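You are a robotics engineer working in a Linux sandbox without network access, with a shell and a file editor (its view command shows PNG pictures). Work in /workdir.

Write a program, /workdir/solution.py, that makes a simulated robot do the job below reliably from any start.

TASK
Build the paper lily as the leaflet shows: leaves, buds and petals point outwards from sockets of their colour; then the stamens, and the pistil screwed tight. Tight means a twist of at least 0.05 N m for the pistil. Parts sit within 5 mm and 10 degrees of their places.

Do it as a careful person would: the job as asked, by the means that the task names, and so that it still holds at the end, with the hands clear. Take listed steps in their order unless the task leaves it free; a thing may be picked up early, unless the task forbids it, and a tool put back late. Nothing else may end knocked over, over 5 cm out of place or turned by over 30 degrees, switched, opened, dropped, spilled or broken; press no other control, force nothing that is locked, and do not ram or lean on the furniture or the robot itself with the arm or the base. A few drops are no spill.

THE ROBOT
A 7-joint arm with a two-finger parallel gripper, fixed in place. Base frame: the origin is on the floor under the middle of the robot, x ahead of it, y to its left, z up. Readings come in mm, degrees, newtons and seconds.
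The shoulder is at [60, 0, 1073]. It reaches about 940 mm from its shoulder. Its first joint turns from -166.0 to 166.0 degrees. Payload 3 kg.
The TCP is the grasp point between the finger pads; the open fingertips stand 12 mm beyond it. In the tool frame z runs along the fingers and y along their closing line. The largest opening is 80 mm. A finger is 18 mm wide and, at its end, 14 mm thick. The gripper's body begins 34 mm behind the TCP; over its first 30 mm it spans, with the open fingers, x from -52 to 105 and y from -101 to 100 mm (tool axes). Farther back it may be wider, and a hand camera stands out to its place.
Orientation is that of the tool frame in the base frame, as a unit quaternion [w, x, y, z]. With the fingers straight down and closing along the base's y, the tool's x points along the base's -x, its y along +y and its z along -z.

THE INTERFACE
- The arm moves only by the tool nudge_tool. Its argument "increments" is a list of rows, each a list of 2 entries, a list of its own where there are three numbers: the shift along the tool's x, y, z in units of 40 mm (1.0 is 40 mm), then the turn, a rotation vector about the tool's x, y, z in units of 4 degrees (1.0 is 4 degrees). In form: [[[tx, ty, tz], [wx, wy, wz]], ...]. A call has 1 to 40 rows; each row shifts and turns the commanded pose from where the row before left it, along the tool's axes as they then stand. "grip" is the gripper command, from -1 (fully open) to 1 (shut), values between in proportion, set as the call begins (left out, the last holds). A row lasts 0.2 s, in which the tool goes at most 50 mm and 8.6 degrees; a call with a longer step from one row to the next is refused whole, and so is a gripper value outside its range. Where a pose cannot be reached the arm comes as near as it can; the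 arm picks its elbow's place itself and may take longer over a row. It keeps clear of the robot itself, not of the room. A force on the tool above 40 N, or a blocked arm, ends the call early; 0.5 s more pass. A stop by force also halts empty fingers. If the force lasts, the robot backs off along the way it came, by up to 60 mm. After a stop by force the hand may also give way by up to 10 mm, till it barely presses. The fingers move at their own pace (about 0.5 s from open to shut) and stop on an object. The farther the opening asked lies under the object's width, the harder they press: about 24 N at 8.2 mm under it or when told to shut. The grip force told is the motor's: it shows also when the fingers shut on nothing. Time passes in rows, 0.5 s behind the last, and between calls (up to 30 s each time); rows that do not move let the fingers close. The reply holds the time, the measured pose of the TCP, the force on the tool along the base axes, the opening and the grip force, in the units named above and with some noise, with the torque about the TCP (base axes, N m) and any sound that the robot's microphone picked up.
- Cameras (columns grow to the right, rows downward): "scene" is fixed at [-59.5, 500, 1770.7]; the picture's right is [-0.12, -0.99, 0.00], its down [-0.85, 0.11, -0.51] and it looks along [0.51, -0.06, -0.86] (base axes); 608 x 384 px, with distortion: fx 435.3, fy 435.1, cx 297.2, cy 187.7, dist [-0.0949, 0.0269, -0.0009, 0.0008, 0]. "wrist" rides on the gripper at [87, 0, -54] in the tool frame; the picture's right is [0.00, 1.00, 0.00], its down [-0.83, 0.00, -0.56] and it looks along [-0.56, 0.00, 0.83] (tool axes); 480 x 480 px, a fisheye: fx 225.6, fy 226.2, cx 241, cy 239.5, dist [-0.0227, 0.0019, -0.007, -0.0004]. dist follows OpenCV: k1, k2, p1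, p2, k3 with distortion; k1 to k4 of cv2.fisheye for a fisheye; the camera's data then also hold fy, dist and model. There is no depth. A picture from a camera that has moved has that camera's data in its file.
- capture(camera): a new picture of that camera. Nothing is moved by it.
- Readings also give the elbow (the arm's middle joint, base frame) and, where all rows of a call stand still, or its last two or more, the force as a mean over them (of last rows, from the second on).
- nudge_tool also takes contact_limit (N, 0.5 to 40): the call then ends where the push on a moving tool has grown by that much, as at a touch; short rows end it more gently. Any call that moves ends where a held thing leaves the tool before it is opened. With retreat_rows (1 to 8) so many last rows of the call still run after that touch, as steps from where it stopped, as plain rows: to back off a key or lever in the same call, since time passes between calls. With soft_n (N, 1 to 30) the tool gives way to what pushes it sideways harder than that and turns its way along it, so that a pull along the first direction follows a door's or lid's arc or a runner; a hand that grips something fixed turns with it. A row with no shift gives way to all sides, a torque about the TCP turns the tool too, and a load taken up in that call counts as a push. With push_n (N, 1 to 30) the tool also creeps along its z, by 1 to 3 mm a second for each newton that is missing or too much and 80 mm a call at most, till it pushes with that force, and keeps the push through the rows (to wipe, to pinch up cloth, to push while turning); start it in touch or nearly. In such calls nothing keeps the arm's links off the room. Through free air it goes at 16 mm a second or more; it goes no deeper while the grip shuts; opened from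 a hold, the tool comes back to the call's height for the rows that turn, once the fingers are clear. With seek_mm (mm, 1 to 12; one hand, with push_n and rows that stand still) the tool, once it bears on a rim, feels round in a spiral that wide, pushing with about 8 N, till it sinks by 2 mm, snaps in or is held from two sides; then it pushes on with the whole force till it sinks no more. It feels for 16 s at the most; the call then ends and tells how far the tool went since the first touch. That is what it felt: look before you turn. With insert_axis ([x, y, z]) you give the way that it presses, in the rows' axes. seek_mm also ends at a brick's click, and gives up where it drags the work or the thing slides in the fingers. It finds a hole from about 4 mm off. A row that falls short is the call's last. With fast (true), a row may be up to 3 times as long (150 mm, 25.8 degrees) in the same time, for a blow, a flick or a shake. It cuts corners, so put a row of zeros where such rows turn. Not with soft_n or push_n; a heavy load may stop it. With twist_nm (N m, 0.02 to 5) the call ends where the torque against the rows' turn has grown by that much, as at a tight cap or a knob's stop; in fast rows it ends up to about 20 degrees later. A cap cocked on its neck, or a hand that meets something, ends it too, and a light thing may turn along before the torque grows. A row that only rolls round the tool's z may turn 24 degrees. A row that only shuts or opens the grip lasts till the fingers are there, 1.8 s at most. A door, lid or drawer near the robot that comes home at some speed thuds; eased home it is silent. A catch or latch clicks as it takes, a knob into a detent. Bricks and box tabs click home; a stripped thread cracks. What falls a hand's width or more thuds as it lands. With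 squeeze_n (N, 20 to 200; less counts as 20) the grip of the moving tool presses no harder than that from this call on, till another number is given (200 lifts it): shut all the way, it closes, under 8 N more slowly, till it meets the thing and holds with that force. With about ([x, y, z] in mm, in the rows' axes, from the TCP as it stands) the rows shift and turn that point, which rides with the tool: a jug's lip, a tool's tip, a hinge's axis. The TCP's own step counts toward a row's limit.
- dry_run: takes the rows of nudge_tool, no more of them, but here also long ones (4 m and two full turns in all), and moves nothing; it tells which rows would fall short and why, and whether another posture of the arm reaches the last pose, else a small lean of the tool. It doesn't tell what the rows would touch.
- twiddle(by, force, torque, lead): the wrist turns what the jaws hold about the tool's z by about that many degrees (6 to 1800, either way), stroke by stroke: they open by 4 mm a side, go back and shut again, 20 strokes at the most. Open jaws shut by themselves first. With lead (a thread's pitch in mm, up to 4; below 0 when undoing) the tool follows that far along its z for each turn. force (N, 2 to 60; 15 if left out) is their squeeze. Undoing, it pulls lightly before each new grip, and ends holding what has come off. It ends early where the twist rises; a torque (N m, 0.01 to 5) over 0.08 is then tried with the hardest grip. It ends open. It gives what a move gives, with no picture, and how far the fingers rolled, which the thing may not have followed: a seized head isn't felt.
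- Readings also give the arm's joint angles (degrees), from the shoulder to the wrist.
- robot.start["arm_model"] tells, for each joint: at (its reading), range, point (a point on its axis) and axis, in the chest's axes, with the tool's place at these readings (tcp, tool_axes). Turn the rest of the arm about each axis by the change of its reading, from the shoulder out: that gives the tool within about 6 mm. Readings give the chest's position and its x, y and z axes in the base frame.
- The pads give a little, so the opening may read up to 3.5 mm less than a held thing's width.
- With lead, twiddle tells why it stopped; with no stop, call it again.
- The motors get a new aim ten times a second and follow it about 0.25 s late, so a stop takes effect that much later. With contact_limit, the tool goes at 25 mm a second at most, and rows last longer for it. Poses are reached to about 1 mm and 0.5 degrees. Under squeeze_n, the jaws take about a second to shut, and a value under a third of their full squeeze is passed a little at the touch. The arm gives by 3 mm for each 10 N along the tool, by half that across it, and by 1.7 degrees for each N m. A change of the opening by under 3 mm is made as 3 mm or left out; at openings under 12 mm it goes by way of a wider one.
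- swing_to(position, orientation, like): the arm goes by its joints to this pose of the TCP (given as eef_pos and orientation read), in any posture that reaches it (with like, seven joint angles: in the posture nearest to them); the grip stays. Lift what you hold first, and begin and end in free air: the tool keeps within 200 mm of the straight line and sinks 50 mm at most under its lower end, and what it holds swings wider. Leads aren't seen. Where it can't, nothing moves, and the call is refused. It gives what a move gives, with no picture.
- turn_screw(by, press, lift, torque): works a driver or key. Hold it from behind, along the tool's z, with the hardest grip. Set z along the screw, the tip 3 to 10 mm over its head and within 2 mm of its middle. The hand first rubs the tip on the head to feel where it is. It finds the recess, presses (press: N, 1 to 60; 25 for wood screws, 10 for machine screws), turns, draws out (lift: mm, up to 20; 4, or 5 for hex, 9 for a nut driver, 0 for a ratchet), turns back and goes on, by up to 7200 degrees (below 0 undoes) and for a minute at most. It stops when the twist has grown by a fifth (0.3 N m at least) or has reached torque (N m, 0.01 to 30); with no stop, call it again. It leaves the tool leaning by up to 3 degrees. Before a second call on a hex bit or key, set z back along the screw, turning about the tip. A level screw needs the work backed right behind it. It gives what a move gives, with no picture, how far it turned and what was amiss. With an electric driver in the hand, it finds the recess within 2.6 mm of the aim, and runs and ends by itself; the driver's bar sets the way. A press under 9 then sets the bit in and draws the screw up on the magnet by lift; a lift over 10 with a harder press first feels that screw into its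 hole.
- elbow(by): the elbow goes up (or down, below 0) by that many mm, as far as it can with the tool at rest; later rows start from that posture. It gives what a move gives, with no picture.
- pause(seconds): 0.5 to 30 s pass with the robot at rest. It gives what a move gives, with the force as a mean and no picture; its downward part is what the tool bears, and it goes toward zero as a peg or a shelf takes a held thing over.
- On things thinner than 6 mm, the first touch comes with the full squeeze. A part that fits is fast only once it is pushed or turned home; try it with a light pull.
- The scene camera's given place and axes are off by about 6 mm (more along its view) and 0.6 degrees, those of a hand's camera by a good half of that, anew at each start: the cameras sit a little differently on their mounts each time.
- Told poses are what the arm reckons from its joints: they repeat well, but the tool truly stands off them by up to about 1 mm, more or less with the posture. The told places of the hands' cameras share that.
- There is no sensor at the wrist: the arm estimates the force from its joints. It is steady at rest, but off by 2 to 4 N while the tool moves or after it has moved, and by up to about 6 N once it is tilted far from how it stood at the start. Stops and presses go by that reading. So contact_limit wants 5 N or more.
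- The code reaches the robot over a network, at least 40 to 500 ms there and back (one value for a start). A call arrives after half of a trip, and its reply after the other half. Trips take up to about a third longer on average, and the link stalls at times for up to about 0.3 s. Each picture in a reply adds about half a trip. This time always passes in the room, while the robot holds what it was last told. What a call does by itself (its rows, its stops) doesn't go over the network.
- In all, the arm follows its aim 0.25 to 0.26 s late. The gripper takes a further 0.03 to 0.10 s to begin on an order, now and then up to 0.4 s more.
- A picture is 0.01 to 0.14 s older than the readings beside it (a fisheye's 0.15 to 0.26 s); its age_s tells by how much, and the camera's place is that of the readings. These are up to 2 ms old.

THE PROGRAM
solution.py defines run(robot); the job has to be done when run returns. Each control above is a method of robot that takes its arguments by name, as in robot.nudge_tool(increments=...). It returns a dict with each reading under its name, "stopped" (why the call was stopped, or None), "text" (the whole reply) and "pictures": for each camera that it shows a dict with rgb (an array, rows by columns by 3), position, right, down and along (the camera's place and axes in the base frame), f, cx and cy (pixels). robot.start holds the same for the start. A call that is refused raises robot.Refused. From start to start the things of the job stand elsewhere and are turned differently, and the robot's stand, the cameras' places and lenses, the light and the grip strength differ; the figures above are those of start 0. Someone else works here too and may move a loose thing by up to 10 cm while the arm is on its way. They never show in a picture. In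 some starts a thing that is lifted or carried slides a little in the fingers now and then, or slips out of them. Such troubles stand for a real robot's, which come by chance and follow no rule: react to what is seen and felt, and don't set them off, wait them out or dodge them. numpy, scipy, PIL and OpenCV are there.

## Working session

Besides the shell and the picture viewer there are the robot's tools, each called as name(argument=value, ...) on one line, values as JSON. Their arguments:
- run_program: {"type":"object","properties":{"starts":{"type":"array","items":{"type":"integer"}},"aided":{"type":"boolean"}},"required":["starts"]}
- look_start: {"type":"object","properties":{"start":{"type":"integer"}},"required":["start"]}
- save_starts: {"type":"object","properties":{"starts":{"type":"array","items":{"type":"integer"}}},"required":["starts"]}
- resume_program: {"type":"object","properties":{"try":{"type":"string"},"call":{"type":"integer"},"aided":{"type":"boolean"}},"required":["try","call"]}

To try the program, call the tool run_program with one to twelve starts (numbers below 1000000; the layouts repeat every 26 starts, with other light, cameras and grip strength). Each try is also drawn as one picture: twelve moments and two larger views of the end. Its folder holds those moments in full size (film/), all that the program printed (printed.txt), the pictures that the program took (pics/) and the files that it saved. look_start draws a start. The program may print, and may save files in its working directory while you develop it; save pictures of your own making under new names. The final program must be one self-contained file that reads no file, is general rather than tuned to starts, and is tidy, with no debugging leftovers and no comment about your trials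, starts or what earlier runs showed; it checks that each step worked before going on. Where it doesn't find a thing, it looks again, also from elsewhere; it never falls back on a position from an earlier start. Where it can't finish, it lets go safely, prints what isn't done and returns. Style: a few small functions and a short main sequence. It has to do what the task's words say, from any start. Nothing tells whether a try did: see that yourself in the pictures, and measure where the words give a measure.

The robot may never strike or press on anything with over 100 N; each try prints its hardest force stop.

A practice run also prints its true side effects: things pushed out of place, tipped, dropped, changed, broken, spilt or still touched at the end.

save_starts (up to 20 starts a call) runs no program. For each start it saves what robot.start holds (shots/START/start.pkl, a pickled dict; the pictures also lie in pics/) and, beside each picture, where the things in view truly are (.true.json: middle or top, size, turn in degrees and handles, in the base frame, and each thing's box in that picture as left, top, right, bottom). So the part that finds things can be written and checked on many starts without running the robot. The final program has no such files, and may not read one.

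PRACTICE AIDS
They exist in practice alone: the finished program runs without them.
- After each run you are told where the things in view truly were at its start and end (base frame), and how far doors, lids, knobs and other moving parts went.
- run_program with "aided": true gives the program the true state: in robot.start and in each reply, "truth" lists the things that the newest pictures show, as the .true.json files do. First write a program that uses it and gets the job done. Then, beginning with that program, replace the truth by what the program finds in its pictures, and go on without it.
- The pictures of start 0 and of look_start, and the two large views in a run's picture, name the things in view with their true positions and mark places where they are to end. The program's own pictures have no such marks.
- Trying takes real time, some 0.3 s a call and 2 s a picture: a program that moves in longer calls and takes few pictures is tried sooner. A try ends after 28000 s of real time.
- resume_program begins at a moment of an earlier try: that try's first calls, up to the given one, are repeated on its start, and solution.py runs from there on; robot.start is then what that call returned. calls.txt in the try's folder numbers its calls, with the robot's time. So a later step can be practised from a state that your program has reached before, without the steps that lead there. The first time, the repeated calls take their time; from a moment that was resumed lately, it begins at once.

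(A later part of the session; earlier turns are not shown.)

```bash
cd /workdir; ls; wc -l src/*.py; cat mk; cat src/p0_head.py src/p1_shapes.py
```

```text
__pycache__
data
dev
lg
mk
pics
py
runs
shots
sm
solution.py
src
start0
tmp
   89 src/p0_head.py
  197 src/p1_shapes.py
  363 src/p2_vision.py
  148 src/p3_arm.py
  184 src/p4_plan.py
  102 src/p5_scene.py
  353 src/p6_moves.py
  157 src/p7_job.py
 1593 total
#!/bin/bash
cd /workdir; cat src/p*.py > solution.py; [ "$1" = final ] || cat dev/tail.py $1 >> solution.py; python3 -m py_compile solution.py && wc -l solution.py
"""Builds the paper lily. Lengths are in mm, angles in degrees, poses are 4 x 4 matrices."""
from contextlib import suppress
from copy import copy
from dataclasses import dataclass, field
from functools import cached_property, lru_cache
from itertools import chain, product

import cv2
import numpy as np
from scipy import ndimage
from scipy.spatial import ConvexHull, cKDTree
from scipy.spatial.transform import Rotation

TABLE = 740.0
SHOULDER = np.array([60.0, 0.0, 1073.0])
X, Y, Z = np.eye(3)


class Trouble(Exception):
    """A step did not work out; the caller looks again and retries."""


# ---------------------------------------------------------------- poses

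def unit(vector):
    return np.asarray(vector, float) / np.linalg.norm(vector)


def shift(*offset):
    pose = np.eye(4)
    pose[:3, 3] = np.hstack(offset)
    return pose


def turn(axis, angle):
    pose = np.eye(4)
    pose[:3, :3] = cv2.Rodrigues(np.radians(angle) * np.asarray(axis, float))[0]
    return pose


def apply(pose, points):
    return np.asarray(points) @ pose[:3, :3].T + pose[:3, 3]


def inverse(pose):
    return np.linalg.inv(pose)


def placed(pose, position):
    """The orientation of a pose at another position."""
    return shift(np.asarray(position) - pose[:3, 3]) @ pose


def twisted(pose, twist):
    """A pose shifted by twist[:3] and turned about its own origin by twist[3:]."""
    return placed(turn(twist[3:], 1) @ pose, pose[:3, 3] + twist[:3])


def difference(pose, other):
    """The twist that takes a pose to another."""
    rotation = Rotation.from_matrix(other[:3, :3] @ pose[:3, :3].T)
    return np.r_[other[:3, 3] - pose[:3, 3], rotation.as_rotvec(degrees=True)]


def apart(pose, other):
    """Distance and angle between two poses."""
    return np.linalg.norm(difference(pose, other).reshape(2, 3), axis=1)


def tilt(pose):
    return np.degrees(np.arccos(np.clip(pose[2, 2], -1, 1)))


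def azimuth(vector):
    return np.degrees(np.arctan2(vector[1], vector[0]))


def heading(angle):
    return turn(Z, angle)[:3, 0]


def radius(position):
    return np.linalg.norm((position - SHOULDER)[..., :2], axis=-1)


def downward(camera_side, lean=0.0):
    """A tool that points down, leaning its fingers towards the camera's side."""
    return turn(Z, camera_side) @ turn(Y, -lean) @ turn(X, 180)



# ---------------------------------------------------------------- shapes

def box(low, high):
    return np.array(list(product(*zip(low, high))), float)


def pillar(width, bottom, top):
    return box((-width / 2, -width / 2, bottom), (width / 2, width / 2, top))


def prism(outline, left, right):
    """A body with the given outline in x and z."""
    return np.array([(x, y, z) for x, z in outline for y in (left, right)], float)


def spindle(start, end, radii, stations=(0, 1), sides=12):
    """A round body with the given radii at fractions of its length."""
    along = np.subtract(end, start)
    across = unit(np.cross(along, (0.1, 1, 0.01)))
    ring = np.array([turn(unit(along), 360 * side / sides)[:3, :3] @ across for side in range(sides)])
    return np.vstack([start + station * along + size * ring for station, size in np.broadcast(stations, radii)])


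def drum(size, bottom, top, sides=16):
    return spindle(bottom * Z, top * Z, size, sides=sides)


def blade(root, length, slope, belly, widths, lifts):
    """The facets of a bent sheet that grows along x, with its rims lifted."""
    stations = [0, 6, 14, 25, 37, 50, 62, 74, 84, 93, 100]
    angles = np.radians(np.polyval(slope, (np.arange(101) + 0.5) / 100))
    ahead = np.outer(np.cos(angles), X) + np.outer(np.sin(angles), Z)
    spine = root + (np.cumsum(ahead, 0) - ahead)[stations] * length / 100
    sideways = np.outer([*widths, 0.3], Y)
    upwards = np.cross(ahead[stations], Y) * np.c_[[*lifts, 0]]
    section = ((-1, 1), (-0.5, belly), (0, 0), (0.5, belly), (1, 1))
    grid = np.stack([spine + side * sideways + lift * upwards for side, lift in section], 1)
    return [grid[i:i + 2, j:j + 2].reshape(4, 3) for i in range(10) for j in range(4)]


class Shape:
    """A thing as groups of convex pieces with their colour, listed from the bottom up."""

    def __init__(self, name, *groups, grain=1.5):
        self.name, self.layers, self.grain = name, groups, grain
        self.colours = np.array([colour for colour, pieces in groups for _ in pieces])
        self.groups = np.array([index + 1 for index, (_, pieces) in enumerate(groups) for _ in pieces])
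        self.pieces = [piece for _, pieces in groups for piece in pieces]
        self.corners = np.vstack(self.pieces)

    @cached_property
    def facets(self):
        """Triangles, their normals scaled by the area that they can show, and their colours."""
        triangles, shares, colours = [], [], []
        for piece, colour in zip(self.pieces, self.colours):
            faces = [[0, 1, 2], [1, 2, 3]] if len(piece) == 4 else ConvexHull(piece).simplices
            triangles += list(piece[faces])
            shares += [0.5 if len(piece) == 4 else 0.25] * len(faces)
            colours += [colour] * len(faces)
        a, b, c = np.swapaxes(triangles, 0, 1)
        return np.array(triangles), np.cross(b - a, c - a) * np.c_[shares], np.array(colours)

    @cached_property
    def probes(self):
        """A few points spread evenly over the surface, with their normals, scaled to a total of 1, and their colours."""
        triangles, normals, colours = self.facets
        areas = np.linalg.norm(normals, axis=1)
        picks = np.searchsorted(np.cumsum(areas), np.linspace(0.002, 0.998, 200) * areas.sum())
        points = np.einsum("nk,nkd->nd", np.random.default_rng(0).dirichlet([1, 1, 1], 200), triangles[picks])
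        return points, normals[picks] / areas[picks, None] / 200, colours[picks]

    @cached_property
    def skin(self):
        """Points all over the surface, for checking clearances."""
        points = []
        for a, b, c in self.facets[0]:
            steps = int(np.linalg.norm([b - a, c - a, c - b], axis=1).max() / self.grain) + 1
            i, j = np.triu_indices(steps + 1)
            points.append(a + np.outer(i / steps, b - a) + np.outer(1 - j / steps, c - a))
        points = np.vstack(points)
        return points[np.unique(np.round(points / self.grain), axis=0, return_index=True)[1]]

    @cached_property
    def middle(self):
        return self.probes[0].mean(0)


# Parts have their origin in the collar above the peg, x towards their tip and z up along the peg.
PEG = [pillar(5.9, -13.9, -3.1), pillar(8.6, -3.1, 3.1)]
LEAF = Shape("leaf", ("green", PEG + blade(
    (4.5, 0, 0.6), 106.9, (-46.7, 26.4, 11.6), 0.4, (4.3, 7.6, 10.4, 13.3, 15.0, 15.4, 14.0, 11.3, 7.9, 3.7),
    (3.0, 4.8, 6.7, 7.3, 8.7, 9.6, 9.3, 5.8, 4.4, 2.6))))
PINK = Shape("pink petal", ("pink", PEG + blade(
    (2.3, 0, 0.7), 97.0, (-10.2, -28.6, 29.8), 0.3, (2.4, 8.3, 13.1, 17.7, 21.6, 22.9, 20.8, 17.1, 12.4, 6.5),
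    (0.7, 1.5, 2.5, 3.1, 3.2, 5.2, 5.0, 3.3, 2.5, 1.3))))
RED = Shape("red petal", ("red", PEG + blade(
    (3.0, 0, 0.8), 96.3, (-60.6, 4.0, 34.5), 0.2, (4.0, 8.9, 14.1, 19.4, 24.3, 27.1, 25.1, 20.4, 15.1, 7.7),
    (1.1, 2.2, 3.8, 5.1, 5.6, 7.5, 8.3, 5.8, 4.0, 2.3))))
BUD = Shape(
    "bud", ("lime", [spindle((0.4, 0, 2), (8.2, 0, 9.5), 2.2), spindle((8.2, 0, 9.5), (31.2, 0, 16.5), 2.2)]),
    ("yellow", PEG + [spindle((31.2, 0, 16.5), (82.8, 0, 33), (1.2, 3.5, 6.5, 7.7, 8.9, 8.5, 7.9, 5.8, 4.0, 0.8),
                              (0, 0.06, 0.15, 0.28, 0.42, 0.56, 0.7, 0.82, 0.92, 1))]))
STAMENS = Shape("stamen ring", ("lime", [drum(7, 0, 12.7)]), ("orange", [
    apply(turn(Z, angle), spindle((21, -5.9, 49.7), (21, 5.9, 49.7), 2.1, sides=6)) for angle in range(0, 360, 60)]))
PISTIL = Shape("pistil", ("lime", [
    spindle(0 * Z, 18.9 * Z, (5.1, 5.1, 3), (0, 0.73, 1)), drum(3, 18.9, 50.2),
    spindle(50.2 * Z, 68.1 * Z, (3, 7.9, 7.9, 5.5), (0, 0.28, 0.88, 1))]))

# Where the parts end, in the frame of the stand, in the leaflet's order.
SEATS = {shape: [turn(Z, angle) @ shift(offset, 0, height) for angle in angles] for shape, offset, height, angles in (
    (LEAF, 48, 36.6, (90, 210, 330)), (BUD, 48, 36.6, (30, 150)), (PINK, 21, 109.6, (90, 210, 330)),
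    (RED, 18, 116.1, (30, 150, 270)), (STAMENS, 0, 113, (0,)), (PISTIL, 0, 128, (0,)))}

# The pitch with which a part lies on the table, the right way up.
RESTING = {LEAF: 17, PINK: 20, RED: 24}
# How far above its seat a part meets the stud; pegs meet their socket's rim 11 mm above it.
LEADS = {STAMENS: 25, PISTIL: 10}


def sockets(shape, depth):
    return [apply(seat, pillar(11.3, -3.1 - depth, -3.1)) for seat in SEATS[shape]]


def holes(*shapes):
    return [apply(seat, pillar(6.8, -3.2, -3.1)) for shape in shapes for seat in SEATS[shape]]


STAND = Shape(
    "stand", ("stone", [drum(68, 0, 22, 48)]), ("green", sockets(LEAF, 11.5)), ("yellow", sockets(BUD, 11.5)),
    ("dark", holes(LEAF, BUD)), ("green", [drum(5.6, 22, 88), drum(28, 88, 94, 32), drum(7.5, 94, 113)]),
    ("pink", sockets(PINK, 12.5)), ("dark", holes(PINK)), ("crimson", sockets(RED, 19)), ("dark", holes(RED)),
    ("stone", [drum(2.7, 113, 138)]))
BOARD = Shape("board", ("wood", [box((-115, -105, 0), (115, 105, 10))]), grain=4)
HOLDER = Shape("holder", ("wood", [pillar(11.3, -14.1, -3.1)]), ("dark", [pillar(6.8, -3.2, -3.1)]))
LEAFLET = Shape("leaflet", ("stone", [prism([(-96, 0), (96, 0), (0, 268)], -210, 210)]), grain=7)


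# How far a pose may be off, in mm and degrees, for a part that lies about and for one that was put into a socket.
LYING, SOCKETED = (3, 8), (0.8, 0.8, 0.3, 2, 2, 2)


@dataclass(eq=False)
class Thing:
    shape: Shape
    pose: np.ndarray
    doubt: tuple = LYING
    barred: list = field(default_factory=list)  # the grips that have failed on it

    @property
    def middle(self):
        return apply(self.pose, self.shape.middle)

    @property
    def skin(self):
        return apply(self.pose, self.shape.skin)

    @property
    def grips(self):
        return [grip for grip in grips(self.shape) if grip not in self.barred]


def both_fingers(opening, *pieces):
    return [(piece + opening / 2 * Y) * (1, side, 1) for piece in pieces for side in (1, -1)]


PAD = np.array([(-9.3, -5.2), (9.3, -5.2), (9.3, 8.26), (5.4, 12.16), (-5.4, 12.16), (-9.3, 8.26)])


def pads(opening):
    """The black pads as the camera sees them, in the tool frame."""
    pad = np.vstack([prism(PAD, 0.84, 9), prism(PAD * 0.946 + (0, 0.19), 0, 0)])
    return Shape("pads", ("dark", both_fingers(opening, pad)))


def knuckles(opening):
    links = [((8, -5.2), (14.5, -5.2), (14, -18), (26, -18)), ((14, -18), (27, -18), (11, -24), (11, -35), (27, -35))]
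    return both_fingers(opening, *(np.array([(x, y, z) for x in (-10, 10) for y, z in link]) for link in links))


def screen(opening):
    """The parts of the hand that block the camera's view."""
    body = [prism([(21, -35.7), (28, -100)], y, y + 20) for y in range(-100, 100, 20)]
    return both_fingers(opening, prism(PAD, 0, 14)) + knuckles(opening) + body


def fingers(opening):
    return both_fingers(opening, box((-9, 0, -6), (9, 14, 12.2))) + knuckles(opening)


LENS = (87, 0, -54)
# The rest of the hand: body, connector, camera, the camera's bracket, flange and wrist.
PALM = [np.vstack([box((-x, -y, z), (x, y, -60)) for x, y, z in (
            (21, 60, -34.7), (13, 92, -34.7), (15, 98, -39.5), (20, 102, -48), (28, 102, -100))]),
        box((-52, -17, -82), (-25, 17, -45)), prism([(100, -53), (116, -72), (93, -87), (77, -68)], -15, 15),
        prism([(25, -92), (80, -67), (88, -82), (25, -110)], -6, 6), drum(40, -115, -100, 8), drum(52, -270, -115, 8)]
```

```bash
cd /workdir; cat src/p3_arm.py src/p4_plan.py
```

```text
# ---------------------------------------------------------------- the arm

class Joints:
    """The arm's kinematics, to tell beforehand what it can reach and how it gets there."""

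    def __init__(self, start):
        model, chest = start["arm_model"], np.array(start["chest position"])
        self.zero = np.array(model["at"])
        self.low, self.high = np.array(model["range"], float).T
        self.low[3] = 28  # the elbow never locks straight
        self.points = model["point"] + chest
        self.axes = np.array([unit(axis) for axis in model["axis"]])
        self.tool = shift(model["tcp"] + chest)
        self.tool[:3, :3] = np.transpose(model["tool_axes"])

    def forward(self, angles):
        """Tool poses, joint positions and joint axes for rows of joint angles."""
        poses = np.tile(np.eye(4), (len(angles), 1, 1))
        points, axes = [], []
        for point, axis, angle in zip(self.points, self.axes, np.radians(angles - self.zero).T):
            points.append(poses[:, :3, :3] @ point + poses[:, :3, 3])
            axes.append(poses[:, :3, :3] @ axis)
            cross, angle = np.cross(np.eye(3), axis), angle[:, None, None]
            spin = np.eye(3) + np.sin(angle) * cross + (1 - np.cos(angle)) * cross @ cross
            poses[:, :3, :3] = poses[:, :3, :3] @ spin
            poses[:, :3, 3] = points[-1] - poses[:, :3, :3] @ point
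        return poses @ self.tool, np.stack(points, 1), np.stack(axes, 1)

    def solve(self, goal, near=None, margin=2):
        """Joint angles for a tool pose, close to the given ones if any and a margin off their limits, or None."""
        if stretch(goal) > 720:
            return None
        side = azimuth(goal[:3, 3] - SHOULDER)
        seeds = [[side, 25, 0, 100, wrist, 60, roll] for wrist in (-50, 0, 50) for roll in (-170, -45, 80)]
        angles = np.array(seeds if near is None else [near], float)
        free = np.ones(angles.shape)
        for step in range(45):
            poses, points, axes = self.forward(angles)
            spin = Rotation.from_matrix(goal[:3, :3] @ poses[:, :3, :3].transpose(0, 2, 1))
            error = np.hstack([(goal[:3, 3] - poses[:, :3, 3]) / 300, spin.as_rotvec()])[..., None]
            good = np.linalg.norm(error, axis=(1, 2)) < 0.003
            if good.any() and (step >= 20 or near is not None):
                angles = angles[good]
                return angles[np.argmin(abs(angles[:, 2]) + 0.3 * abs(angles[:, 4]) + 0.1 * abs(angles[:, 6] + 45))]
            slopes = np.concatenate([np.cross(axes, poses[:, None, :3, 3] - points) / 300, axes], 2) * free[..., None]
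            back = slopes @ np.linalg.inv(slopes.transpose(0, 2, 1) @ slopes + 1e-3 * np.eye(6))
            relax = -np.radians(angles * np.eye(7)[2])[..., None] * (0.2 if step < 15 and near is None else 0)
            change = np.degrees(back @ (error - slopes.transpose(0, 2, 1) @ relax) + relax)[..., 0]
            wanted = angles + change / np.maximum(1, abs(change).max(1, keepdims=True) / 25)
            angles = np.clip(wanted, self.low + margin, self.high - margin)
            free = np.where(angles == wanted, 1, 0.2)
        return None


def stretch(tool):
    """The least distance from the shoulder to the wrist for a tool pose; the arm spans 719 mm."""
    shoulder = apply(inverse(tool), SHOULDER) + 210 * Z
    return np.hypot(np.hypot(*shoulder[:2]) - 88, shoulder[2])


class Arm:
    """The robot's controls in terms of poses."""
    STILL = [[0, 0, 0], [0, 0, 0]]

    def __init__(self, robot):
        self.robot, self.reading = robot, robot.start
        self.joints = Joints(robot.start)
        self.camera = Camera(robot.start["pictures"]["wrist"], self.pose)
        self.aim = self.pose
        self.held = None  # a part, with its pose in the tool frame
        self.grasp = None  # that pose as it was measured after the part last moved in the fingers

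    @property
    def pose(self):
        pose = shift(self.reading["eef_pos"])
        pose[:3, :3] = Rotation.from_quat(np.roll(self.reading["orientation"], -1)).as_matrix()
        return pose

    @property
    def angles(self):
        return np.array(self.reading["joint angles"])

    @property
    def opening(self):
        return self.reading["opening"]

    def call(self, control, **arguments):
        try:
            self.reading = getattr(self.robot, control)(**arguments)
        except self.robot.Refused as refusal:
            raise Trouble(str(refusal)) from None
        if self.reading["stopped"]:
            self.aim = self.pose
        if self.held and self.opening < 3:
            raise Trouble(f"the {self.held.shape.name} slipped out of the fingers")
        return self.reading["stopped"]

    def glide(self, *goals, step=45.0, rest=0, **options):
        """Moves the tool along straight lines. Returns why it stopped short, or None."""
        rows = []
        for start, goal in zip((self.aim, *goals), goals):
            twist, (distance, angle) = difference(start, goal), apart(start, goal)
            count = int(max(distance / step, angle / min(8, step))) + 1
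            for row in range(count):
                axes = twisted(start, twist * row / count)[:3, :3]
                rows.append([(twist[:3] @ axes / count / 40).tolist(), (twist[3:] @ axes / count / 4).tolist()])
        rows += [self.STILL] * rest
        for first in range(0, len(rows), 40):
            stopped = self.call("nudge_tool", increments=rows[first:first + 40], **options)
            if stopped and "row's line" in stopped:
                self.aim = twisted(start, twist * (difference(start, self.pose)[:3] @ twist[:3]) / distance ** 2)
            if stopped:
                return stopped
        short = (apart(self.pose, goals[-1]) > (6, 4)).any()
        self.aim = self.pose if short or "push_n" in options else goals[-1]
        return "the arm fell short" if short else None

    def go(self, *goals, **options):
        """A glide through free air, which has to arrive."""
        if stopped := self.glide(*goals, **options):
            raise Trouble(stopped)

    def settle(self, goal, **options):
        """Moves to a pose and takes out most of what the arm falls short by."""
        self.go(goal, step=10, rest=2, **options)
        for _ in range(2):
            error = difference(self.pose, goal)
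            if apart(self.pose, goal).max() > 0.55:
                self.aim = twisted(goal, -0.75 * error)
                self.go(goal, rest=2, **options)

    def swing(self, goal, angles):
        orientation = np.roll(Rotation.from_matrix(goal[:3, :3]).as_quat(), 1)
        if stopped := self.call("swing_to", position=goal[:3, 3].tolist(), orientation=orientation.tolist(),
                                like=angles.tolist()):
            raise Trouble(stopped)
        self.aim = goal

    def open(self, width):
        self.call("nudge_tool", increments=[self.STILL] * 2, grip=1 - min(width, 80) / 40)

    def shut(self, force):
        self.call("nudge_tool", increments=[self.STILL] * 2, grip=1, squeeze_n=force)

    def look(self):
        self.call("nudge_tool", increments=[self.STILL])
        return View(self.camera, self.robot.capture(camera="wrist")["pictures"]["wrist"]["rgb"], self.pose, self.opening)


# ---------------------------------------------------------------- grips

@dataclass(eq=False)
class Grip:
    """The tool's pose in a part's frame, the width between the pads, and how poor a choice it is."""
    tool: np.ndarray
    width: float
    cost: float


def collar_grips(shape):
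    """Pinches of the collar with a corner of the pads, which leave the blade untouched.

    The shallow ones stay above the rim of a socket that the part stands in.
    """
    sheet = shape.skin[(shape.skin[:, 0] > 2) & (abs(shape.skin[:, :2]).max(1) > 4.4)]
    rolls = [0, 180] + [side * roll for roll in (26, 30, 36, 44, 60, 75, 90, 110) for side in (1, -1)]
    for (roll, shallow), lean, side in product([(0, True)] + [(roll, False) for roll in rolls], range(-48, 49, 6), (0, 180)):
        depth = 10.3 + max(lean / 20, -lean / 10) if shallow else 9.2
        axes = turn(X, roll) @ turn(Y, lean) @ turn(Z, side) @ turn(X, 180)
        pinched = np.vstack(PEG if 50 < abs(roll) < 130 else PEG[1:]) @ axes[:3, :3]
        middle, width = (pinched.max(0) + pinched.min(0)) / 2, np.ptp(pinched[:, 1])
        outward = 1 if side == 0 else -1
        x, y, z = (sheet @ axes[:3, :3] - middle * Y).T
        blade = np.min(outward * x[(abs(y) > width / 2 - 0.5) & (z + depth < 13.4)], initial=99)
        offset = max(np.clip(lean / 3, 0, 6), 10.4 - blade)
        tool = axes @ shift(-outward * offset, middle[1], -depth)
        blinding = max(0, 25 - np.linalg.norm(shape.skin - apply(tool, LENS), axis=1).min())
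        if offset < 8.6 and depth < 12.3 and blinding < 10:
            cost = abs(roll) / 10 + 2 * (depth - 9.2) + max(0, offset - 7) + abs(lean) / 40 + blinding / 4
            yield Grip(tool, width, cost)


@lru_cache
def grips(shape):
    down = turn(X, 180)
    if shape is BUD:
        head = shift(52.5, 0, 23.3) @ turn(Y, -17.7)
        found = [Grip(head @ turn(X, spin) @ turn(Y, lean) @ turn(Z, side) @ down @ shift(0, 0, -7 - abs(lean) / 12),
                      17, 3 + abs(lean) / 15 + 3 * (side == 0) + 10 * np.cos(np.radians(spin)) ** 2)
                 for spin, lean, side in product(range(0, 360, 10), range(-45, 46, 15), (0, 180))]
        found += [grip for grip in collar_grips(shape) if abs(grip.tool[1, 1]) > 0.99]
    elif shape in (STAMENS, PISTIL):
        height, depth, width = (49.7, 8, 46) if shape is STAMENS else (60.6, 6, 15.8)
        found = [Grip(shift(0, 0, height) @ turn(Z, yaw) @ turn(Y, lean) @ down @ shift(0, 0, -depth), width, abs(lean) / 10)
                 for yaw, lean in product(range(30, 390, 60), range(-90, 91, 10))]
    else:
        found = collar_grips(shape)
    return sorted(found, key=lambda grip: grip.cost)


# ---------------------------------------------------------------- room for the hand

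ROOM, RELEASE = 14, 5  # how much wider than a part the fingers open to take it and to let it go
HOVER = 30  # how far back along the fingers the hand pauses before a grip and after it
REGRIP = 4  # the cost of putting a part down on the way


@lru_cache
def hand(opening):
    """The hand's blocks as (corners, bounding planes, distance to keep)."""
    blocks = [(corners, 1.0) for corners in fingers(opening)] + [(corners, 2.5) for corners in PALM]
    return [(corners, np.unique(ConvexHull(corners).equations.round(5), axis=0), keep) for corners, keep in blocks]


def slack(tool, opening, cloud, enough=15.0):
    """How much more room than it needs the hand has to the table and to a cloud of points."""
    blocks = hand(round(opening, 1))
    least = min([enough] + [(corners @ tool[2, :3]).min() + tool[2, 3] - TABLE - keep for corners, _, keep in blocks])
    if least < -1.5:
        return least
    x, y, z = local = tool[:3, :3].T @ (cloud - tool[:3, 3]).T
    for corners, planes, keep in blocks:
        low, high = corners.min(0) - least - keep, corners.max(0) + least + keep
        near = local[:, (z > low[2]) & (z < high[2]) & (x > low[0]) & (x < high[0]) & (y > low[1]) & (y < high[1])]
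        if near.size:
            least = min(least, (planes[:, :3] @ near + planes[:, 3:]).max(0).min() - keep)
    return least


def grounded(shape, pose):
    """A pose raised or lowered till the shape rests on the table."""
    return shift(0, 0, TABLE - apply(pose, shape.corners)[:, 2].min()) @ pose


def thinned(cloud, grain):
    return cloud[np.unique(np.floor(cloud / grain) @ (1, 1e3, 1e6), return_index=True)[1]]


def forearm_clear(joints, angles, cloud):
    spine = np.linspace(*joints.forward(angles[None])[1][0, [3, 5]], 8)
    high = cloud[cloud[:, 2] > spine[:, 2].min() - 75]
    return spine[:, 2].min() > TABLE + 85 and np.linalg.norm(high[:, None] - spine, axis=2).min(initial=99) > 75


class Site:
    """A pose of a part, and what it costs to take it from there or to put it there with each grip."""

    def __init__(self, shape, pose, cloud, joints, socket=False, cost=0):
        self.shape, self.pose, self.joints, self.socket, self.cost = shape, pose, joints, socket, cost
        distance = np.linalg.norm(cloud - apply(pose, grips(shape)[0].tool[:3, 3]), axis=1)
        self.far = thinned(cloud[distance < 500], 12)
        self.others = np.vstack([cloud[distance < 50], thinned(cloud[(distance >= 50) & (distance < 300)], 4)])
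        self.all = np.vstack([self.others, apply(pose, shape.skin)])
        self.take, self.gap, self.reachable = map(lru_cache(None), (self.take, self.gap, self.reachable))

    def strain(self, grip):
        return max(0, abs(stretch(self.pose @ grip.tool) - 495) - 195) / 10

    def reachable(self, grip):
        """Whether the arm can hold the hand there, and the way from above is free."""
        tool = self.pose @ grip.tool
        if any(slack(shift(0, 0, height) @ tool @ shift(0, 0, -back), grip.width, self.others, 0) < -1
               for height, back in product(range(25, 200, 25), (0, HOVER))):
            return False
        angles = self.joints.solve(tool, margin=8)
        return angles is not None and abs(angles[2]) < 50 and forearm_clear(self.joints, angles, self.far)

    def take(self, grip):
        tool = self.pose @ grip.tool
        if tool[2, 2] > -0.5 or self.strain(grip) > 2.5:
            return np.inf
        room = slack(tool, grip.width + ROOM, self.all, 3)
        if room < 0 or slack(tool, grip.width, self.others, 0) < -0.5 or any(
                slack(tool @ shift(0, 0, -back), grip.width + ROOM, self.all, 0) < 0 for back in (12, HOVER)):
            return np.inf
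        return (3 - room) / 2 + self.strain(grip) + 2 * (1 + tool[2, 2])

    def gap(self, grip):
        """How far above its place the part has to be let go, for the hand to fit."""
        most = 1.5 if self.shape in (STAMENS, PISTIL) else 7 if self.socket else 20
        lowest = -0.8 if self.socket else 0

        def fits(height, back=0):
            tool = shift(0, 0, height) @ self.pose @ grip.tool @ shift(0, 0, -back)
            return slack(tool, grip.width + RELEASE, self.others, lowest) >= lowest
        if not (fits(most) and fits(most, 15) and fits(most, HOVER) and fits(most + 12) and fits(most + 35)):
            return np.inf
        low, high = -0.5, most
        while high - low > 0.3:
            low, high = (low, (low + high) / 2) if fits((low + high) / 2) else ((low + high) / 2, high)
        return max(high, 0)

    def put(self, grip):
        tool = self.pose @ grip.tool
        covers_peg = self.socket and self.shape in (LEAF, PINK, RED) and abs(grip.tool[1, 1]) < 0.7
        if tool[2, 2] > 0.35 or self.strain(grip) > 2 or covers_peg or (self.socket and grip.tool[2, 2] > 0.35):
            return np.inf
        gap = self.gap(grip)
        return self.cost + gap / 4 + 1.5 * max(0, gap - 5) * self.socket + self.strain(grip)


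@dataclass
class Move:
    cost: float = np.inf
    grip: Grip = None
    target: Site = None


def best_move(source, targets, choice):
    """The best way to bring a part from one site to any of some others, with a choice of grips."""
    best = Move()
    for grip in choice:
        if grip.cost < best.cost and grip.cost + source.take(grip) < best.cost:
            for target in targets:
                cost = grip.cost + source.take(grip) + target.put(grip)
                if cost < best.cost and source.reachable(grip) and target.reachable(grip):
                    best = Move(cost, grip, target)
    return best


def first_move(source, seats, stops, choice):
    """The first move of the best way to a seat: straight there, or by a stop where the grip is changed."""
    best = best_move(source, seats, choice)
    for stop in stops:
        if best.cost < REGRIP + 2:
            break
        first = best_move(source, [stop], choice)
        if first.cost + REGRIP < best.cost:
            first.cost += REGRIP + min(best_move(stop, seats, grips(source.shape)).cost, 30)
            best = min(best, first, key=lambda move: move.cost)
    return best
```

```bash
cd /workdir; cat src/p5_scene.py src/p6_moves.py
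```

```text
# ---------------------------------------------------------------- what is known of the table

def gap_in_plan(points, cloud):
    return cKDTree(cloud[:, :2]).query(points[:, :2])[0].min()


class Scene:
    def __init__(self, joints):
        self.joints, self.top, self.stand = joints, None, None
        self.furniture, self.loose, self.mounted = [], [], []

    def things(self, *without):
        every = [self.stand, *self.furniture, *self.loose, *self.mounted]
        return [thing for thing in every if thing and thing not in without]

    def cloud(self, *without):
        return np.vstack([np.zeros(3)] + [thing.skin for thing in self.things(*without)])

    def missing(self, shape):
        return len(SEATS[shape]) - sum(part.shape is shape for part in self.mounted)

    def spare(self, shape):
        return [part for part in self.loose if part.shape is shape]

    def flower(self):
        """The stand and what is mounted on it, as one shape."""
        groups = [(colour, [apply(inverse(self.stand.pose) @ thing.pose, piece) for piece in pieces])
                  for thing in (self.stand, *self.mounted) for colour, pieces in thing.shape.layers]
        return Shape("flower", *sorted(groups, key=lambda group: np.vstack(group[1])[:, 2].mean()))

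    def move_stand(self, pose):
        change = pose @ inverse(self.stand.pose)
        for thing in (self.stand, *self.mounted):
            thing.pose = change @ thing.pose

    def places(self, shape):
        """The free poses on the stand that are meant for a shape."""
        yaws = range(0, 360, 60) if shape in (STAMENS, PISTIL) else [0]
        poses = [self.stand.pose @ seat @ turn(Z, yaw) for seat in SEATS[shape] for yaw in yaws]
        return [pose for pose in poses if all(apart(pose, part.pose)[0] > 7 for part in self.mounted)]

    def finished(self, shapes):
        """The surface of the parts of some shapes, as they will sit on the stand."""
        return np.vstack([np.zeros(3)] + [apply(self.stand.pose @ seat, shape.skin)
                                          for shape in shapes for seat in SEATS[shape]])

    def sits(self, part):
        """Whether a part is in one of its places."""
        if part.shape in (STAMENS, PISTIL):
            return tilt(part.pose) < 8 and apart(part.pose, self.places(part.shape)[0])[0] < 4.5
        return any((apart(part.pose, pose) < (3.5, 8.5)).all() for pose in self.places(part.shape))

    def mount(self, part):
        place = min(self.places(part.shape), key=lambda pose: apart(part.pose, pose)[0])
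        part.pose = placed(part.pose, place[:3, 3])
        self.loose.remove(part)
        self.mounted.append(part)

    def source(self, part):
        return Site(part.shape, part.pose, self.cloud(part), self.joints)

    def seats(self, part, shape=None):
        """The sites on the stand that are meant for a part, or for parts of another shape."""
        cloud = self.cloud(part)
        return [Site(part.shape, pose, cloud, self.joints, socket=True) for pose in self.places(shape or part.shape)]

    def spots(self, cloud):
        """A few roomy places on the table, within easy reach and away from the flower."""
        free = self.top & (np.linalg.norm((FLOOR_PLAN - self.stand.pose[:3, 3])[..., :2], axis=-1) > 190)
        free[cell_of(cloud)] = False
        merit = np.minimum(ndimage.distance_transform_edt(free) * CELL, 90) - 0.3 * np.maximum(
            abs(radius(FLOOR_PLAN) - 560) - 90, 0) - 200 * ~footprint(FLOOR_PLAN[self.top], -90)
        for _ in range(3):
            spot = FLOOR_PLAN[peak(merit)]
            merit[footprint(spot[None], 80)] = -np.inf
            yield spot

    def rests(self, part):
        """Sites on the table for a part: upright, on its tip so that it falls upright, or just as it is."""
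        shape, cloud = part.shape, self.cloud(part)
        attitudes = [(turn(Z, -azimuth(part.pose[:3, 0])) @ placed(part.pose, 0 * Z), 4)]
        if shape in RESTING:
            attitudes = [(turn(Y, RESTING[shape]), 1), *attitudes, (turn(Y, 60), 7), (turn(Y, 82), 8)]
        plan, places = cKDTree(cloud[:, :2]), list(product(self.spots(cloud), range(0, 360, 60)))
        for (attitude, cost), (spot, yaw) in product(attitudes, places):
            pose = grounded(shape, shift(spot) @ turn(Z, yaw) @ attitude @ shift(-shape.middle))
            if plan.query(apply(pose, shape.corners)[:, :2])[0].min() > 12:
                yield Site(shape, pose, cloud, self.joints, cost=cost + np.linalg.norm(spot - part.middle) / 1000)

    def stops(self, part):
        """Sites where a part can be put down for a new grip. A bud stands up only in the socket of a petal."""
        if part.shape is BUD:
            yield from self.seats(part, RED) + self.seats(part, PINK)
        if part.shape in RESTING:
            upright = turn(Z, azimuth(part.pose[:3, 0])) @ turn(Y, RESTING[part.shape])
            pose, cloud = grounded(part.shape, placed(upright, part.pose[:3, 3])), self.cloud(part)
            corners = apply(pose, part.shape.corners)
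            if gap_in_plan(corners, cloud) > 8 and footprint(FLOOR_PLAN[self.top], -25)[cell_of(corners)].all():
                yield Site(part.shape, pose, cloud, self.joints, cost=0.5)
        yield from self.rests(part)


# ---------------------------------------------------------------- getting about

def raised(tool, height):
    """A tool pose at another height, drawn in or pushed out as far as the arm's reach asks for."""
    tool = shift(0, 0, height - tool[2, 3]) @ tool
    outward = heading(azimuth(tool[:3, 3] - SHOULDER))
    while tool[2, 3] > 950 and stretch(tool) > 705:
        tool = shift(-5 * outward) @ tool
    while stretch(tool) < 255:
        tool = shift(5 * outward) @ tool
    return tool


def crossing(arm, goal, height):
    """Tool poses across the table at a height, turning as the joints do, and the joint angles on the way."""
    start, end = raised(arm.aim, height), raised(goal, height)
    here, there = arm.joints.solve(start, arm.angles), arm.joints.solve(end, arm.joints.solve(goal))
    if here is None or there is None:
        return [], []
    count = int(max(apart(start, end)[0] / 40, abs(there - here).max() / 7)) + 2
    angles = np.linspace(here, there, count)
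    arc = np.linspace(*((radius(pose[:3, 3]), azimuth(pose[:3, 3] - SHOULDER)) for pose in (start, end)), count)
    poses = [placed(pose, (*SHOULDER[:2], height) + reach * heading(side))
             for pose, (reach, side) in zip(arm.joints.forward(angles)[0], arc)]
    return [start, *poses[1:-1], end], angles


def swing_over(arm, goal, angles):
    """Changes the arm's posture high over the table; by way of a plain one, if it cannot be done at once."""
    arm.glide(raised(arm.aim, goal[2, 3]))
    try:
        arm.swing(goal, angles)
    except Trouble:
        side = azimuth(arm.aim[:3, 3] - SHOULDER)
        plain = placed(downward(side), SHOULDER + 500 * heading(side) + 30 * Z)
        arm.swing(plain, arm.joints.solve(plain))
        arm.swing(goal, angles)


def travel(arm, scene, goal):
    """Moves the hand up, across and down to a pose, keeping as low as there is room."""
    cloud = thinned(scene.cloud(), 8)
    obstacles = cKDTree(cloud)

    def clear(tool, angles):
        load = apply(tool @ arm.held.pose, arm.held.shape.corners) if arm.held else tool[None, :3, 3]
        return (slack(tool, arm.opening, cloud) >= 15 and forearm_clear(arm.joints, angles, cloud)
                and load[:, 2].min() > TABLE + 15 and obstacles.query(load)[0].min() > 18)
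    for height in np.arange(max(arm.aim[2, 3], goal[2, 3]), 1200, 25):
        path, angles = crossing(arm, goal, height)
        if path and all(map(clear, path, angles)):
            break
    else:
        raise Trouble("no free way for the hand")
    if height > arm.aim[2, 3] + 1:
        arm.go(path[0], step=30)
    if arm.glide(*path[1:]) or arm.joints.solve(goal, arm.angles) is None:
        swing_over(arm, raised(goal, max(height, 1000)), angles[-1])
    if apart(arm.aim, goal)[0] > 1:
        arm.go(goal, step=30)


def within_reach(arm, tool, cloud):
    angles = arm.joints.solve(tool, margin=5) if 270 < stretch(tool) < 712 else None
    return angles is not None and forearm_clear(arm.joints, angles, cloud)


def look_at(arm, scene, spot, side, offset):
    """A view of a spot from above, with the camera off it by an offset and on about the given side of the hand."""
    cloud = thinned(scene.cloud(), 8)
    offset = offset - np.clip(radius(spot + offset) - 860, 0, 150) * heading(azimuth(spot - SHOULDER))
    for height, swivel, lean in product(range(160, 440, 40), (0, 40, -40, 90, -90, 180), (15, 30, 0, 45)):
        tool = downward(side + swivel, lean)
        tool = placed(tool, spot + offset + height * Z - tool[:3, :3] @ arm.camera.mount[:3, 3])
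        if stretch(tool) < 700 and slack(tool, arm.opening, cloud, 25) >= 25 and within_reach(arm, tool, cloud):
            travel(arm, scene, tool)
            return arm.look()
    raise Trouble("no place to look from")


def look_around(arm, scene, spot):
    """Views of a spot from four sides."""
    sides = azimuth(spot - SHOULDER) + np.array([-20, -100, -180, -265])
    return [look_at(arm, scene, spot + 90 * Z, side, 75 * heading(side)) for side in sides]


def sweep(arm, scene):
    """Views of the whole table."""
    views = []
    for reach, side in ((510, 100), (510, 73), (510, 45), (510, 17), (510, -10),
                        (720, -8), (720, 18), (720, 45), (720, 72), (720, 98)):
        travel(arm, scene, placed(downward(side - 8, 25), SHOULDER + reach * heading(side) - 13 * Z))
        views.append(arm.look())
    return views


# ---------------------------------------------------------------- keeping track of things

def gather(scene, views, area):
    """Adds the parts within an area that are not accounted for."""
    leaflet = scene.furniture[0]
    for view in views:
        view.blot(view.visible, [LEAFLET.skin], leaflet.pose)
        for thing in (scene.stand, *scene.loose, *scene.mounted):
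            view.blot(view.unexplained, thing.shape.pieces, thing.pose)
    area = area & footprint(FLOOR_PLAN[scene.top], 30) & ~footprint(leaflet.skin, 5)
    for shape in MARKS:
        count = scene.missing(shape) - len(scene.spare(shape))
        scene.loose += find_parts(shape, count, views, area) if count else []


def survey(arm, scene):
    """Finds everything on the table, and how the camera sits on the hand."""
    views = sweep(arm, scene)
    calibrate(arm.camera, views)
    scene.top, leaflet, boards = find_furniture(views)
    scene.furniture, scene.loose = [leaflet, *boards], []
    scene.stand = Thing(STAND, find_stand(STAND, views, scene.top & ~footprint(leaflet.skin, 5))[0])
    gather(scene, views, True)
    scene.furniture += [holder for board in boards for holder in find_holders(views, board)]
    calibrate(arm.camera, locate_stand(arm, scene), scene.stand)


def locate_stand(arm, scene):
    """Measures the stand from four sides, and follows it if it has moved. Returns the views."""
    for _ in range(3):
        spot = scene.stand.pose[:3, 3]
        views = look_around(arm, scene, spot)
        pose, quality = track(scene.flower(), scene.stand.pose, views, (2, 2, 0.3, 0.03, 0.03, 2))
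        if quality < 0.5:
            pose, quality = max((pose, quality), find_stand(scene.flower(), views, footprint(spot[None], 160)),
                                key=lambda fit: fit[1])
        if quality > 0.3:
            scene.move_stand(pose)
            if np.linalg.norm(pose[:3, 3] - spot) < 15:
                return views
    raise Trouble("the stand is not to be seen")


def inspect(arm, scene, part):
    """Measures a loose part from close by and returns the views. If it is not there, it is sought nearby."""
    side = azimuth(part.middle - SHOULDER)
    views = [look_at(arm, scene, part.middle, side, offset * heading(side + 90)) for offset in (-55, 55)]
    views = [view.behind([scene.stand, *scene.mounted], part.skin[:, 2].max()) for view in views]
    pose, quality = track(part.shape, part.pose, views, part.doubt)
    if quality < 0.6:
        found = search(part.shape, apply(pose, MARKS[part.shape][0]), views)
        pose, quality = found if found[1] > quality + 0.1 else (pose, quality)
    if quality > 0.4:
        part.pose = pose
        return views
    seek(arm, scene, part)
    raise Trouble(f"the {part.shape.name} is not where it was")


def seek(arm, scene, part):
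    """Forgets a part, and looks for what lies about its last place."""
    scene.loose.remove(part)
    gather(scene, look_around(arm, scene, part.middle), footprint(part.middle[None], 170))


def see_held(arm):
    """Measures how the part sits in the fingers. Returns the view past it, and how well the part showed."""
    view, part = arm.look(), arm.held
    pose, doubt = arm.grasp, np.repeat([0.6, 2.0], 3)
    if arm.opening < 8.6 and abs(pose[1, 1]) > 0.8:  # a collar that is pressed flat can only move along the pads
        pose = twisted(pose, np.r_[-pose[1, 3] * Y, np.degrees(np.cross(pose[:3, 1], Y)) * np.sign(pose[1, 1])])
        doubt[[1, 3, 5]] /= 5
    found, quality = track(part.shape, pose, [view], doubt, view.tool)
    if quality > 0.3:
        part.pose = found
        if (apart(pose, found) > (1.5, 4)).any():
            arm.grasp = found
    return view.behind([Thing(part.shape, view.tool @ part.pose)]), quality


# ---------------------------------------------------------------- handling parts

def pick(arm, scene, part, grip, views):
    """Brings the fingers round a part, and takes it."""
    arm.open(grip.width + ROOM)
    travel(arm, scene, part.pose @ grip.tool @ shift(0, 0, -HOVER))
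    view = arm.look().behind([scene.stand, *scene.mounted], part.skin[:, 2].max())
    pose, quality = refine(part.shape, part.pose, [view], (2, 4))
    if quality < 0.3 or np.linalg.norm(apply(pose - part.pose, part.shape.middle)) > 5:
        raise Trouble(f"the {part.shape.name} is not under the fingers")
    part.pose = refine(part.shape, part.pose, views + [view], part.doubt, (4, 3, 2, 1.5))[0]
    arm.settle(part.pose @ grip.tool @ shift(0, 0, -14))
    arm.glide(part.pose @ grip.tool, step=3, contact_limit=8)
    part.doubt = LYING
    if apart(arm.pose, part.pose @ grip.tool)[0] > 3:
        raise Trouble(f"the fingers meet something on the way to the {part.shape.name}")
    take_hold(arm, scene, part, grip)


def take_hold(arm, scene, part, grip):
    """Shuts the fingers on a part, lifts it and looks at how it sits."""
    arm.shut(20 if part.shape in (BUD, STAMENS) else 25)
    if abs(arm.opening - grip.width) > 4:
        arm.open(grip.width + ROOM)
        raise Trouble(f"the fingers missed the {part.shape.name}")
    scene.loose.remove(part)
    arm.held = part
    arm.grasp = part.pose = inverse(arm.pose) @ part.pose
    arm.go(shift(0, 0, 20) @ arm.aim, step=5)
    arm.go(shift(0, 0, 20) @ arm.aim, step=15)
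    if see_held(arm)[1] < 0.3:
        raise Trouble(f"the {part.shape.name} sits badly in the fingers")
    arm.grasp = part.pose


def held_grip(arm):
    return Grip(inverse(arm.held.pose), arm.opening + 0.5, 0)


def give_up(arm, scene, pose):
    """Counts the held part as loose again, in the pose in which it is expected to end."""
    part, arm.held = arm.held, None
    part.pose = pose
    scene.loose.append(part)
    return part


def let_go(arm, scene, pose):
    """Opens the fingers a little and backs away along them."""
    give_up(arm, scene, pose)
    arm.open(max(arm.opening + RELEASE + 0.5, 13))
    arm.go(arm.aim @ shift(0, 0, -HOVER), step=8)


def aim_at(arm, scene, site, lead):
    """Brings the held part over its socket and measures both there. Returns where the part has to go."""
    seat = inverse(scene.stand.pose) @ site.pose
    travel(arm, scene, shift(0, 0, lead + 60) @ site.pose @ held_grip(arm).tool)
    views = [see_held(arm)[0]]
    pose, quality = track(scene.flower(), scene.stand.pose, views, (1.5, 1.5, 0.2, 0.02, 0.02, 1))
    if quality < 0.3:
        raise Trouble("the stand is not where it was")
    arm.settle(shift(0, 0, lead + 11) @ pose @ seat @ held_grip(arm).tool)
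    views = [view.behind(scene.mounted) for view in (*views, see_held(arm)[0])]
    pose = refine(STAND, pose, views, (1, 1, 0.4, 0.02, 0.02, 0.7), (4, 3, 2, 1.5))[0]
    scene.move_stand(shift(0, 0, scene.stand.pose[2, 3] - pose[2, 3]) @ pose)
    return pose @ seat


def insert(arm, scene, site):
    """Lowers the held part into a socket or on to the stud.

    The rim slopes, so the height at which a try is stopped tells how far off the middle it was.
    """
    lead, force = LEADS.get(site.shape, 11), 6 if site.shape is BUD else 9
    seat, grasp = aim_at(arm, scene, site, lead), arm.held.pose
    spots = np.mgrid[-4:4.1:0.25, -4:4.1:0.25].reshape(2, -1).T
    odds = np.exp(-((spots - (1.0 * (site.shape is LEAF), 0)) ** 2).sum(1) / 4)
    for _ in range(12):
        grip, spot = held_grip(arm), spots[odds.argmax()]
        if site.gap(grip) == np.inf or apart(grasp, arm.held.pose)[1] > 10:
            break
        tool, last = seat @ shift(spot, 0) @ grip.tool, max(site.gap(grip) - 1.5, 0)
        arm.settle(shift(0, 0, lead + 3) @ tool)
        arm.glide(shift(0, 0, max(last, lead - 6.5)) @ tool, step=1, contact_limit=force, rest=1)
        see_held(arm)
        offset = difference(seat, arm.pose @ arm.held.pose)
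        if offset[2] < lead - 3.7 and np.linalg.norm(offset[:2]) < 4:
            arm.glide(shift(0, 0, last - offset[2]) @ arm.aim, step=1.5, contact_limit=6, rest=1)
            arm.held.doubt = SOCKETED
            return let_go(arm, scene, seat)
        miss = abs(spots - spot).max(1)
        odds *= (miss > 0.8) * (0.1 + np.exp(-0.5 * (lead - 3.3 + np.minimum(miss, 3.6) - offset[2]) ** 2))
        arm.go(shift(0, 0, lead + 3 - offset[2]) @ arm.aim, step=5)
    raise Trouble(f"the {site.shape.name} does not go in")


def lay(arm, scene, site):
    """Sets the held part on the table. From a rolled grip it tends to fall back, so it is rolled a little further."""
    travel(arm, scene, shift(0, 0, 40) @ site.pose @ held_grip(arm).tool)
    see_held(arm)
    grip = held_grip(arm)
    tool = shift(0, 0, min(site.gap(grip), 25)) @ site.pose @ turn(X, BIAS[0] * np.clip(3 * grip.tool[2, 1], -1, 1)) @ grip.tool
    arm.settle(shift(0, 0, 4) @ tool)
    arm.glide(shift(0, 0, -BIAS[1]) @ tool, step=1.5, contact_limit=8, rest=1)
    let_go(arm, scene, site.pose)


BIAS = [2, 1]


def put(arm, scene, sites):
    """Puts the held part at the first of some sites that its grip allows, or else anywhere on the table."""
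    grip = held_grip(arm)
    rests = scene.rests(Thing(arm.held.shape, placed(downward(0) @ arm.held.pose, arm.pose[:3, 3])))
    site = next((site for site in chain(sites, rests) if site.put(grip) < np.inf and site.reachable(grip)), None)
    if site is None:
        raise Trouble(f"there is no place for the {arm.held.shape.name}")
    (insert if site.socket else lay)(arm, scene, site)


def free_way(scene, part, yaw):
    """The shift that brings a part most into the open and within reach; best along its length, so it does not roll."""
    cloud, skin = scene.cloud(part), thinned(part.skin, 4)
    obstacles = cKDTree(cloud[cloud[:, 2] > skin[:, 2].min() + 3])
    inland = ndimage.distance_transform_edt(scene.top) * CELL

    def room(way):
        return min(obstacles.query(skin + way, distance_upper_bound=50)[0].min(), 50)

    def merit(way):
        end = part.middle + way
        blocked = min(room(way * share) for share in np.linspace(0.15, 1, 7)) < min(room(0), 5) - 1
        return (room(way) + min(inland[cell_of(end)], 70) + 0.5 * min(np.linalg.norm(end - scene.stand.pose[:3, 3]), 230)
                - 0.6 * max(abs(radius(end) - 580) - 130, 0) - 0.05 * np.linalg.norm(way)
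                - 0.25 * abs(way @ heading(yaw + 90)) - 200 * blocked)
    return max((length * heading(yaw + angle) for length in (30, 60, 90) for angle in range(0, 360, 20)), key=merit)


def drag(arm, scene, part):
    """Draws a part that no grip fits into the open, with the shut fingertips resting lightly on it."""
    if tilt(part.pose) < 10:
        raise Trouble(f"the {part.shape.name} stands where the hand cannot take it")
    yaw = azimuth(part.pose[:3, 2 if part.shape is PISTIL else 0])
    way, cloud, skin = free_way(scene, part, yaw), thinned(scene.cloud(part), 3), part.skin
    for offset, lean, swivel in product((0, 15, -15, 30, -30), (0, 20, 35, 45), (0, 40, -40, 90, -90)):
        under = skin[np.linalg.norm((skin - part.middle - offset * heading(yaw))[:, :2], axis=1) < 8]
        if len(under):
            tool = downward(azimuth(part.middle - SHOULDER) + swivel, lean)
            tool = placed(tool, np.r_[under[:, :2].mean(0), under[:, 2].max()]) @ shift(0, 0, -12)
            if all(slack(shift(share * way) @ tool, 0, cloud) > 0 for share in (0, 0.33, 0.67, 1)) and all(
                    within_reach(arm, shift(move) @ tool, cloud) for move in (0 * Z, way)):
                break
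    else:
        raise Trouble(f"the {part.shape.name} is out of reach")
    arm.open(0)
    travel(arm, scene, shift(0, 0, 30) @ tool)
    arm.glide(shift(0, 0, -slack(tool, 0, np.zeros((1, 3)), 25)) @ tool, step=1.5, contact_limit=5)
    press = {"push_n": 6.5, "insert_axis": (-tool[2, :3]).tolist()}
    arm.glide(arm.aim, rest=8, **press)
    arm.glide(shift(way) @ arm.aim, step=2.5, **press)
    arm.go(shift(0, 0, 30) @ arm.aim, step=10)
    arm.open(30)
    part.pose = shift(0.8 * way) @ part.pose
    seek(arm, scene, part)


def carry(arm, scene, part, views, move, seats=()):
    """Makes a planned move with a part; without a plan, the part is drawn to where there will be one."""
    if not move.grip:
        return drag(arm, scene, part)
    part.barred.append(move.grip)
    pick(arm, scene, part, move.grip, views)
    put(arm, scene, [move.target, *seats])
    part.barred.clear()
```

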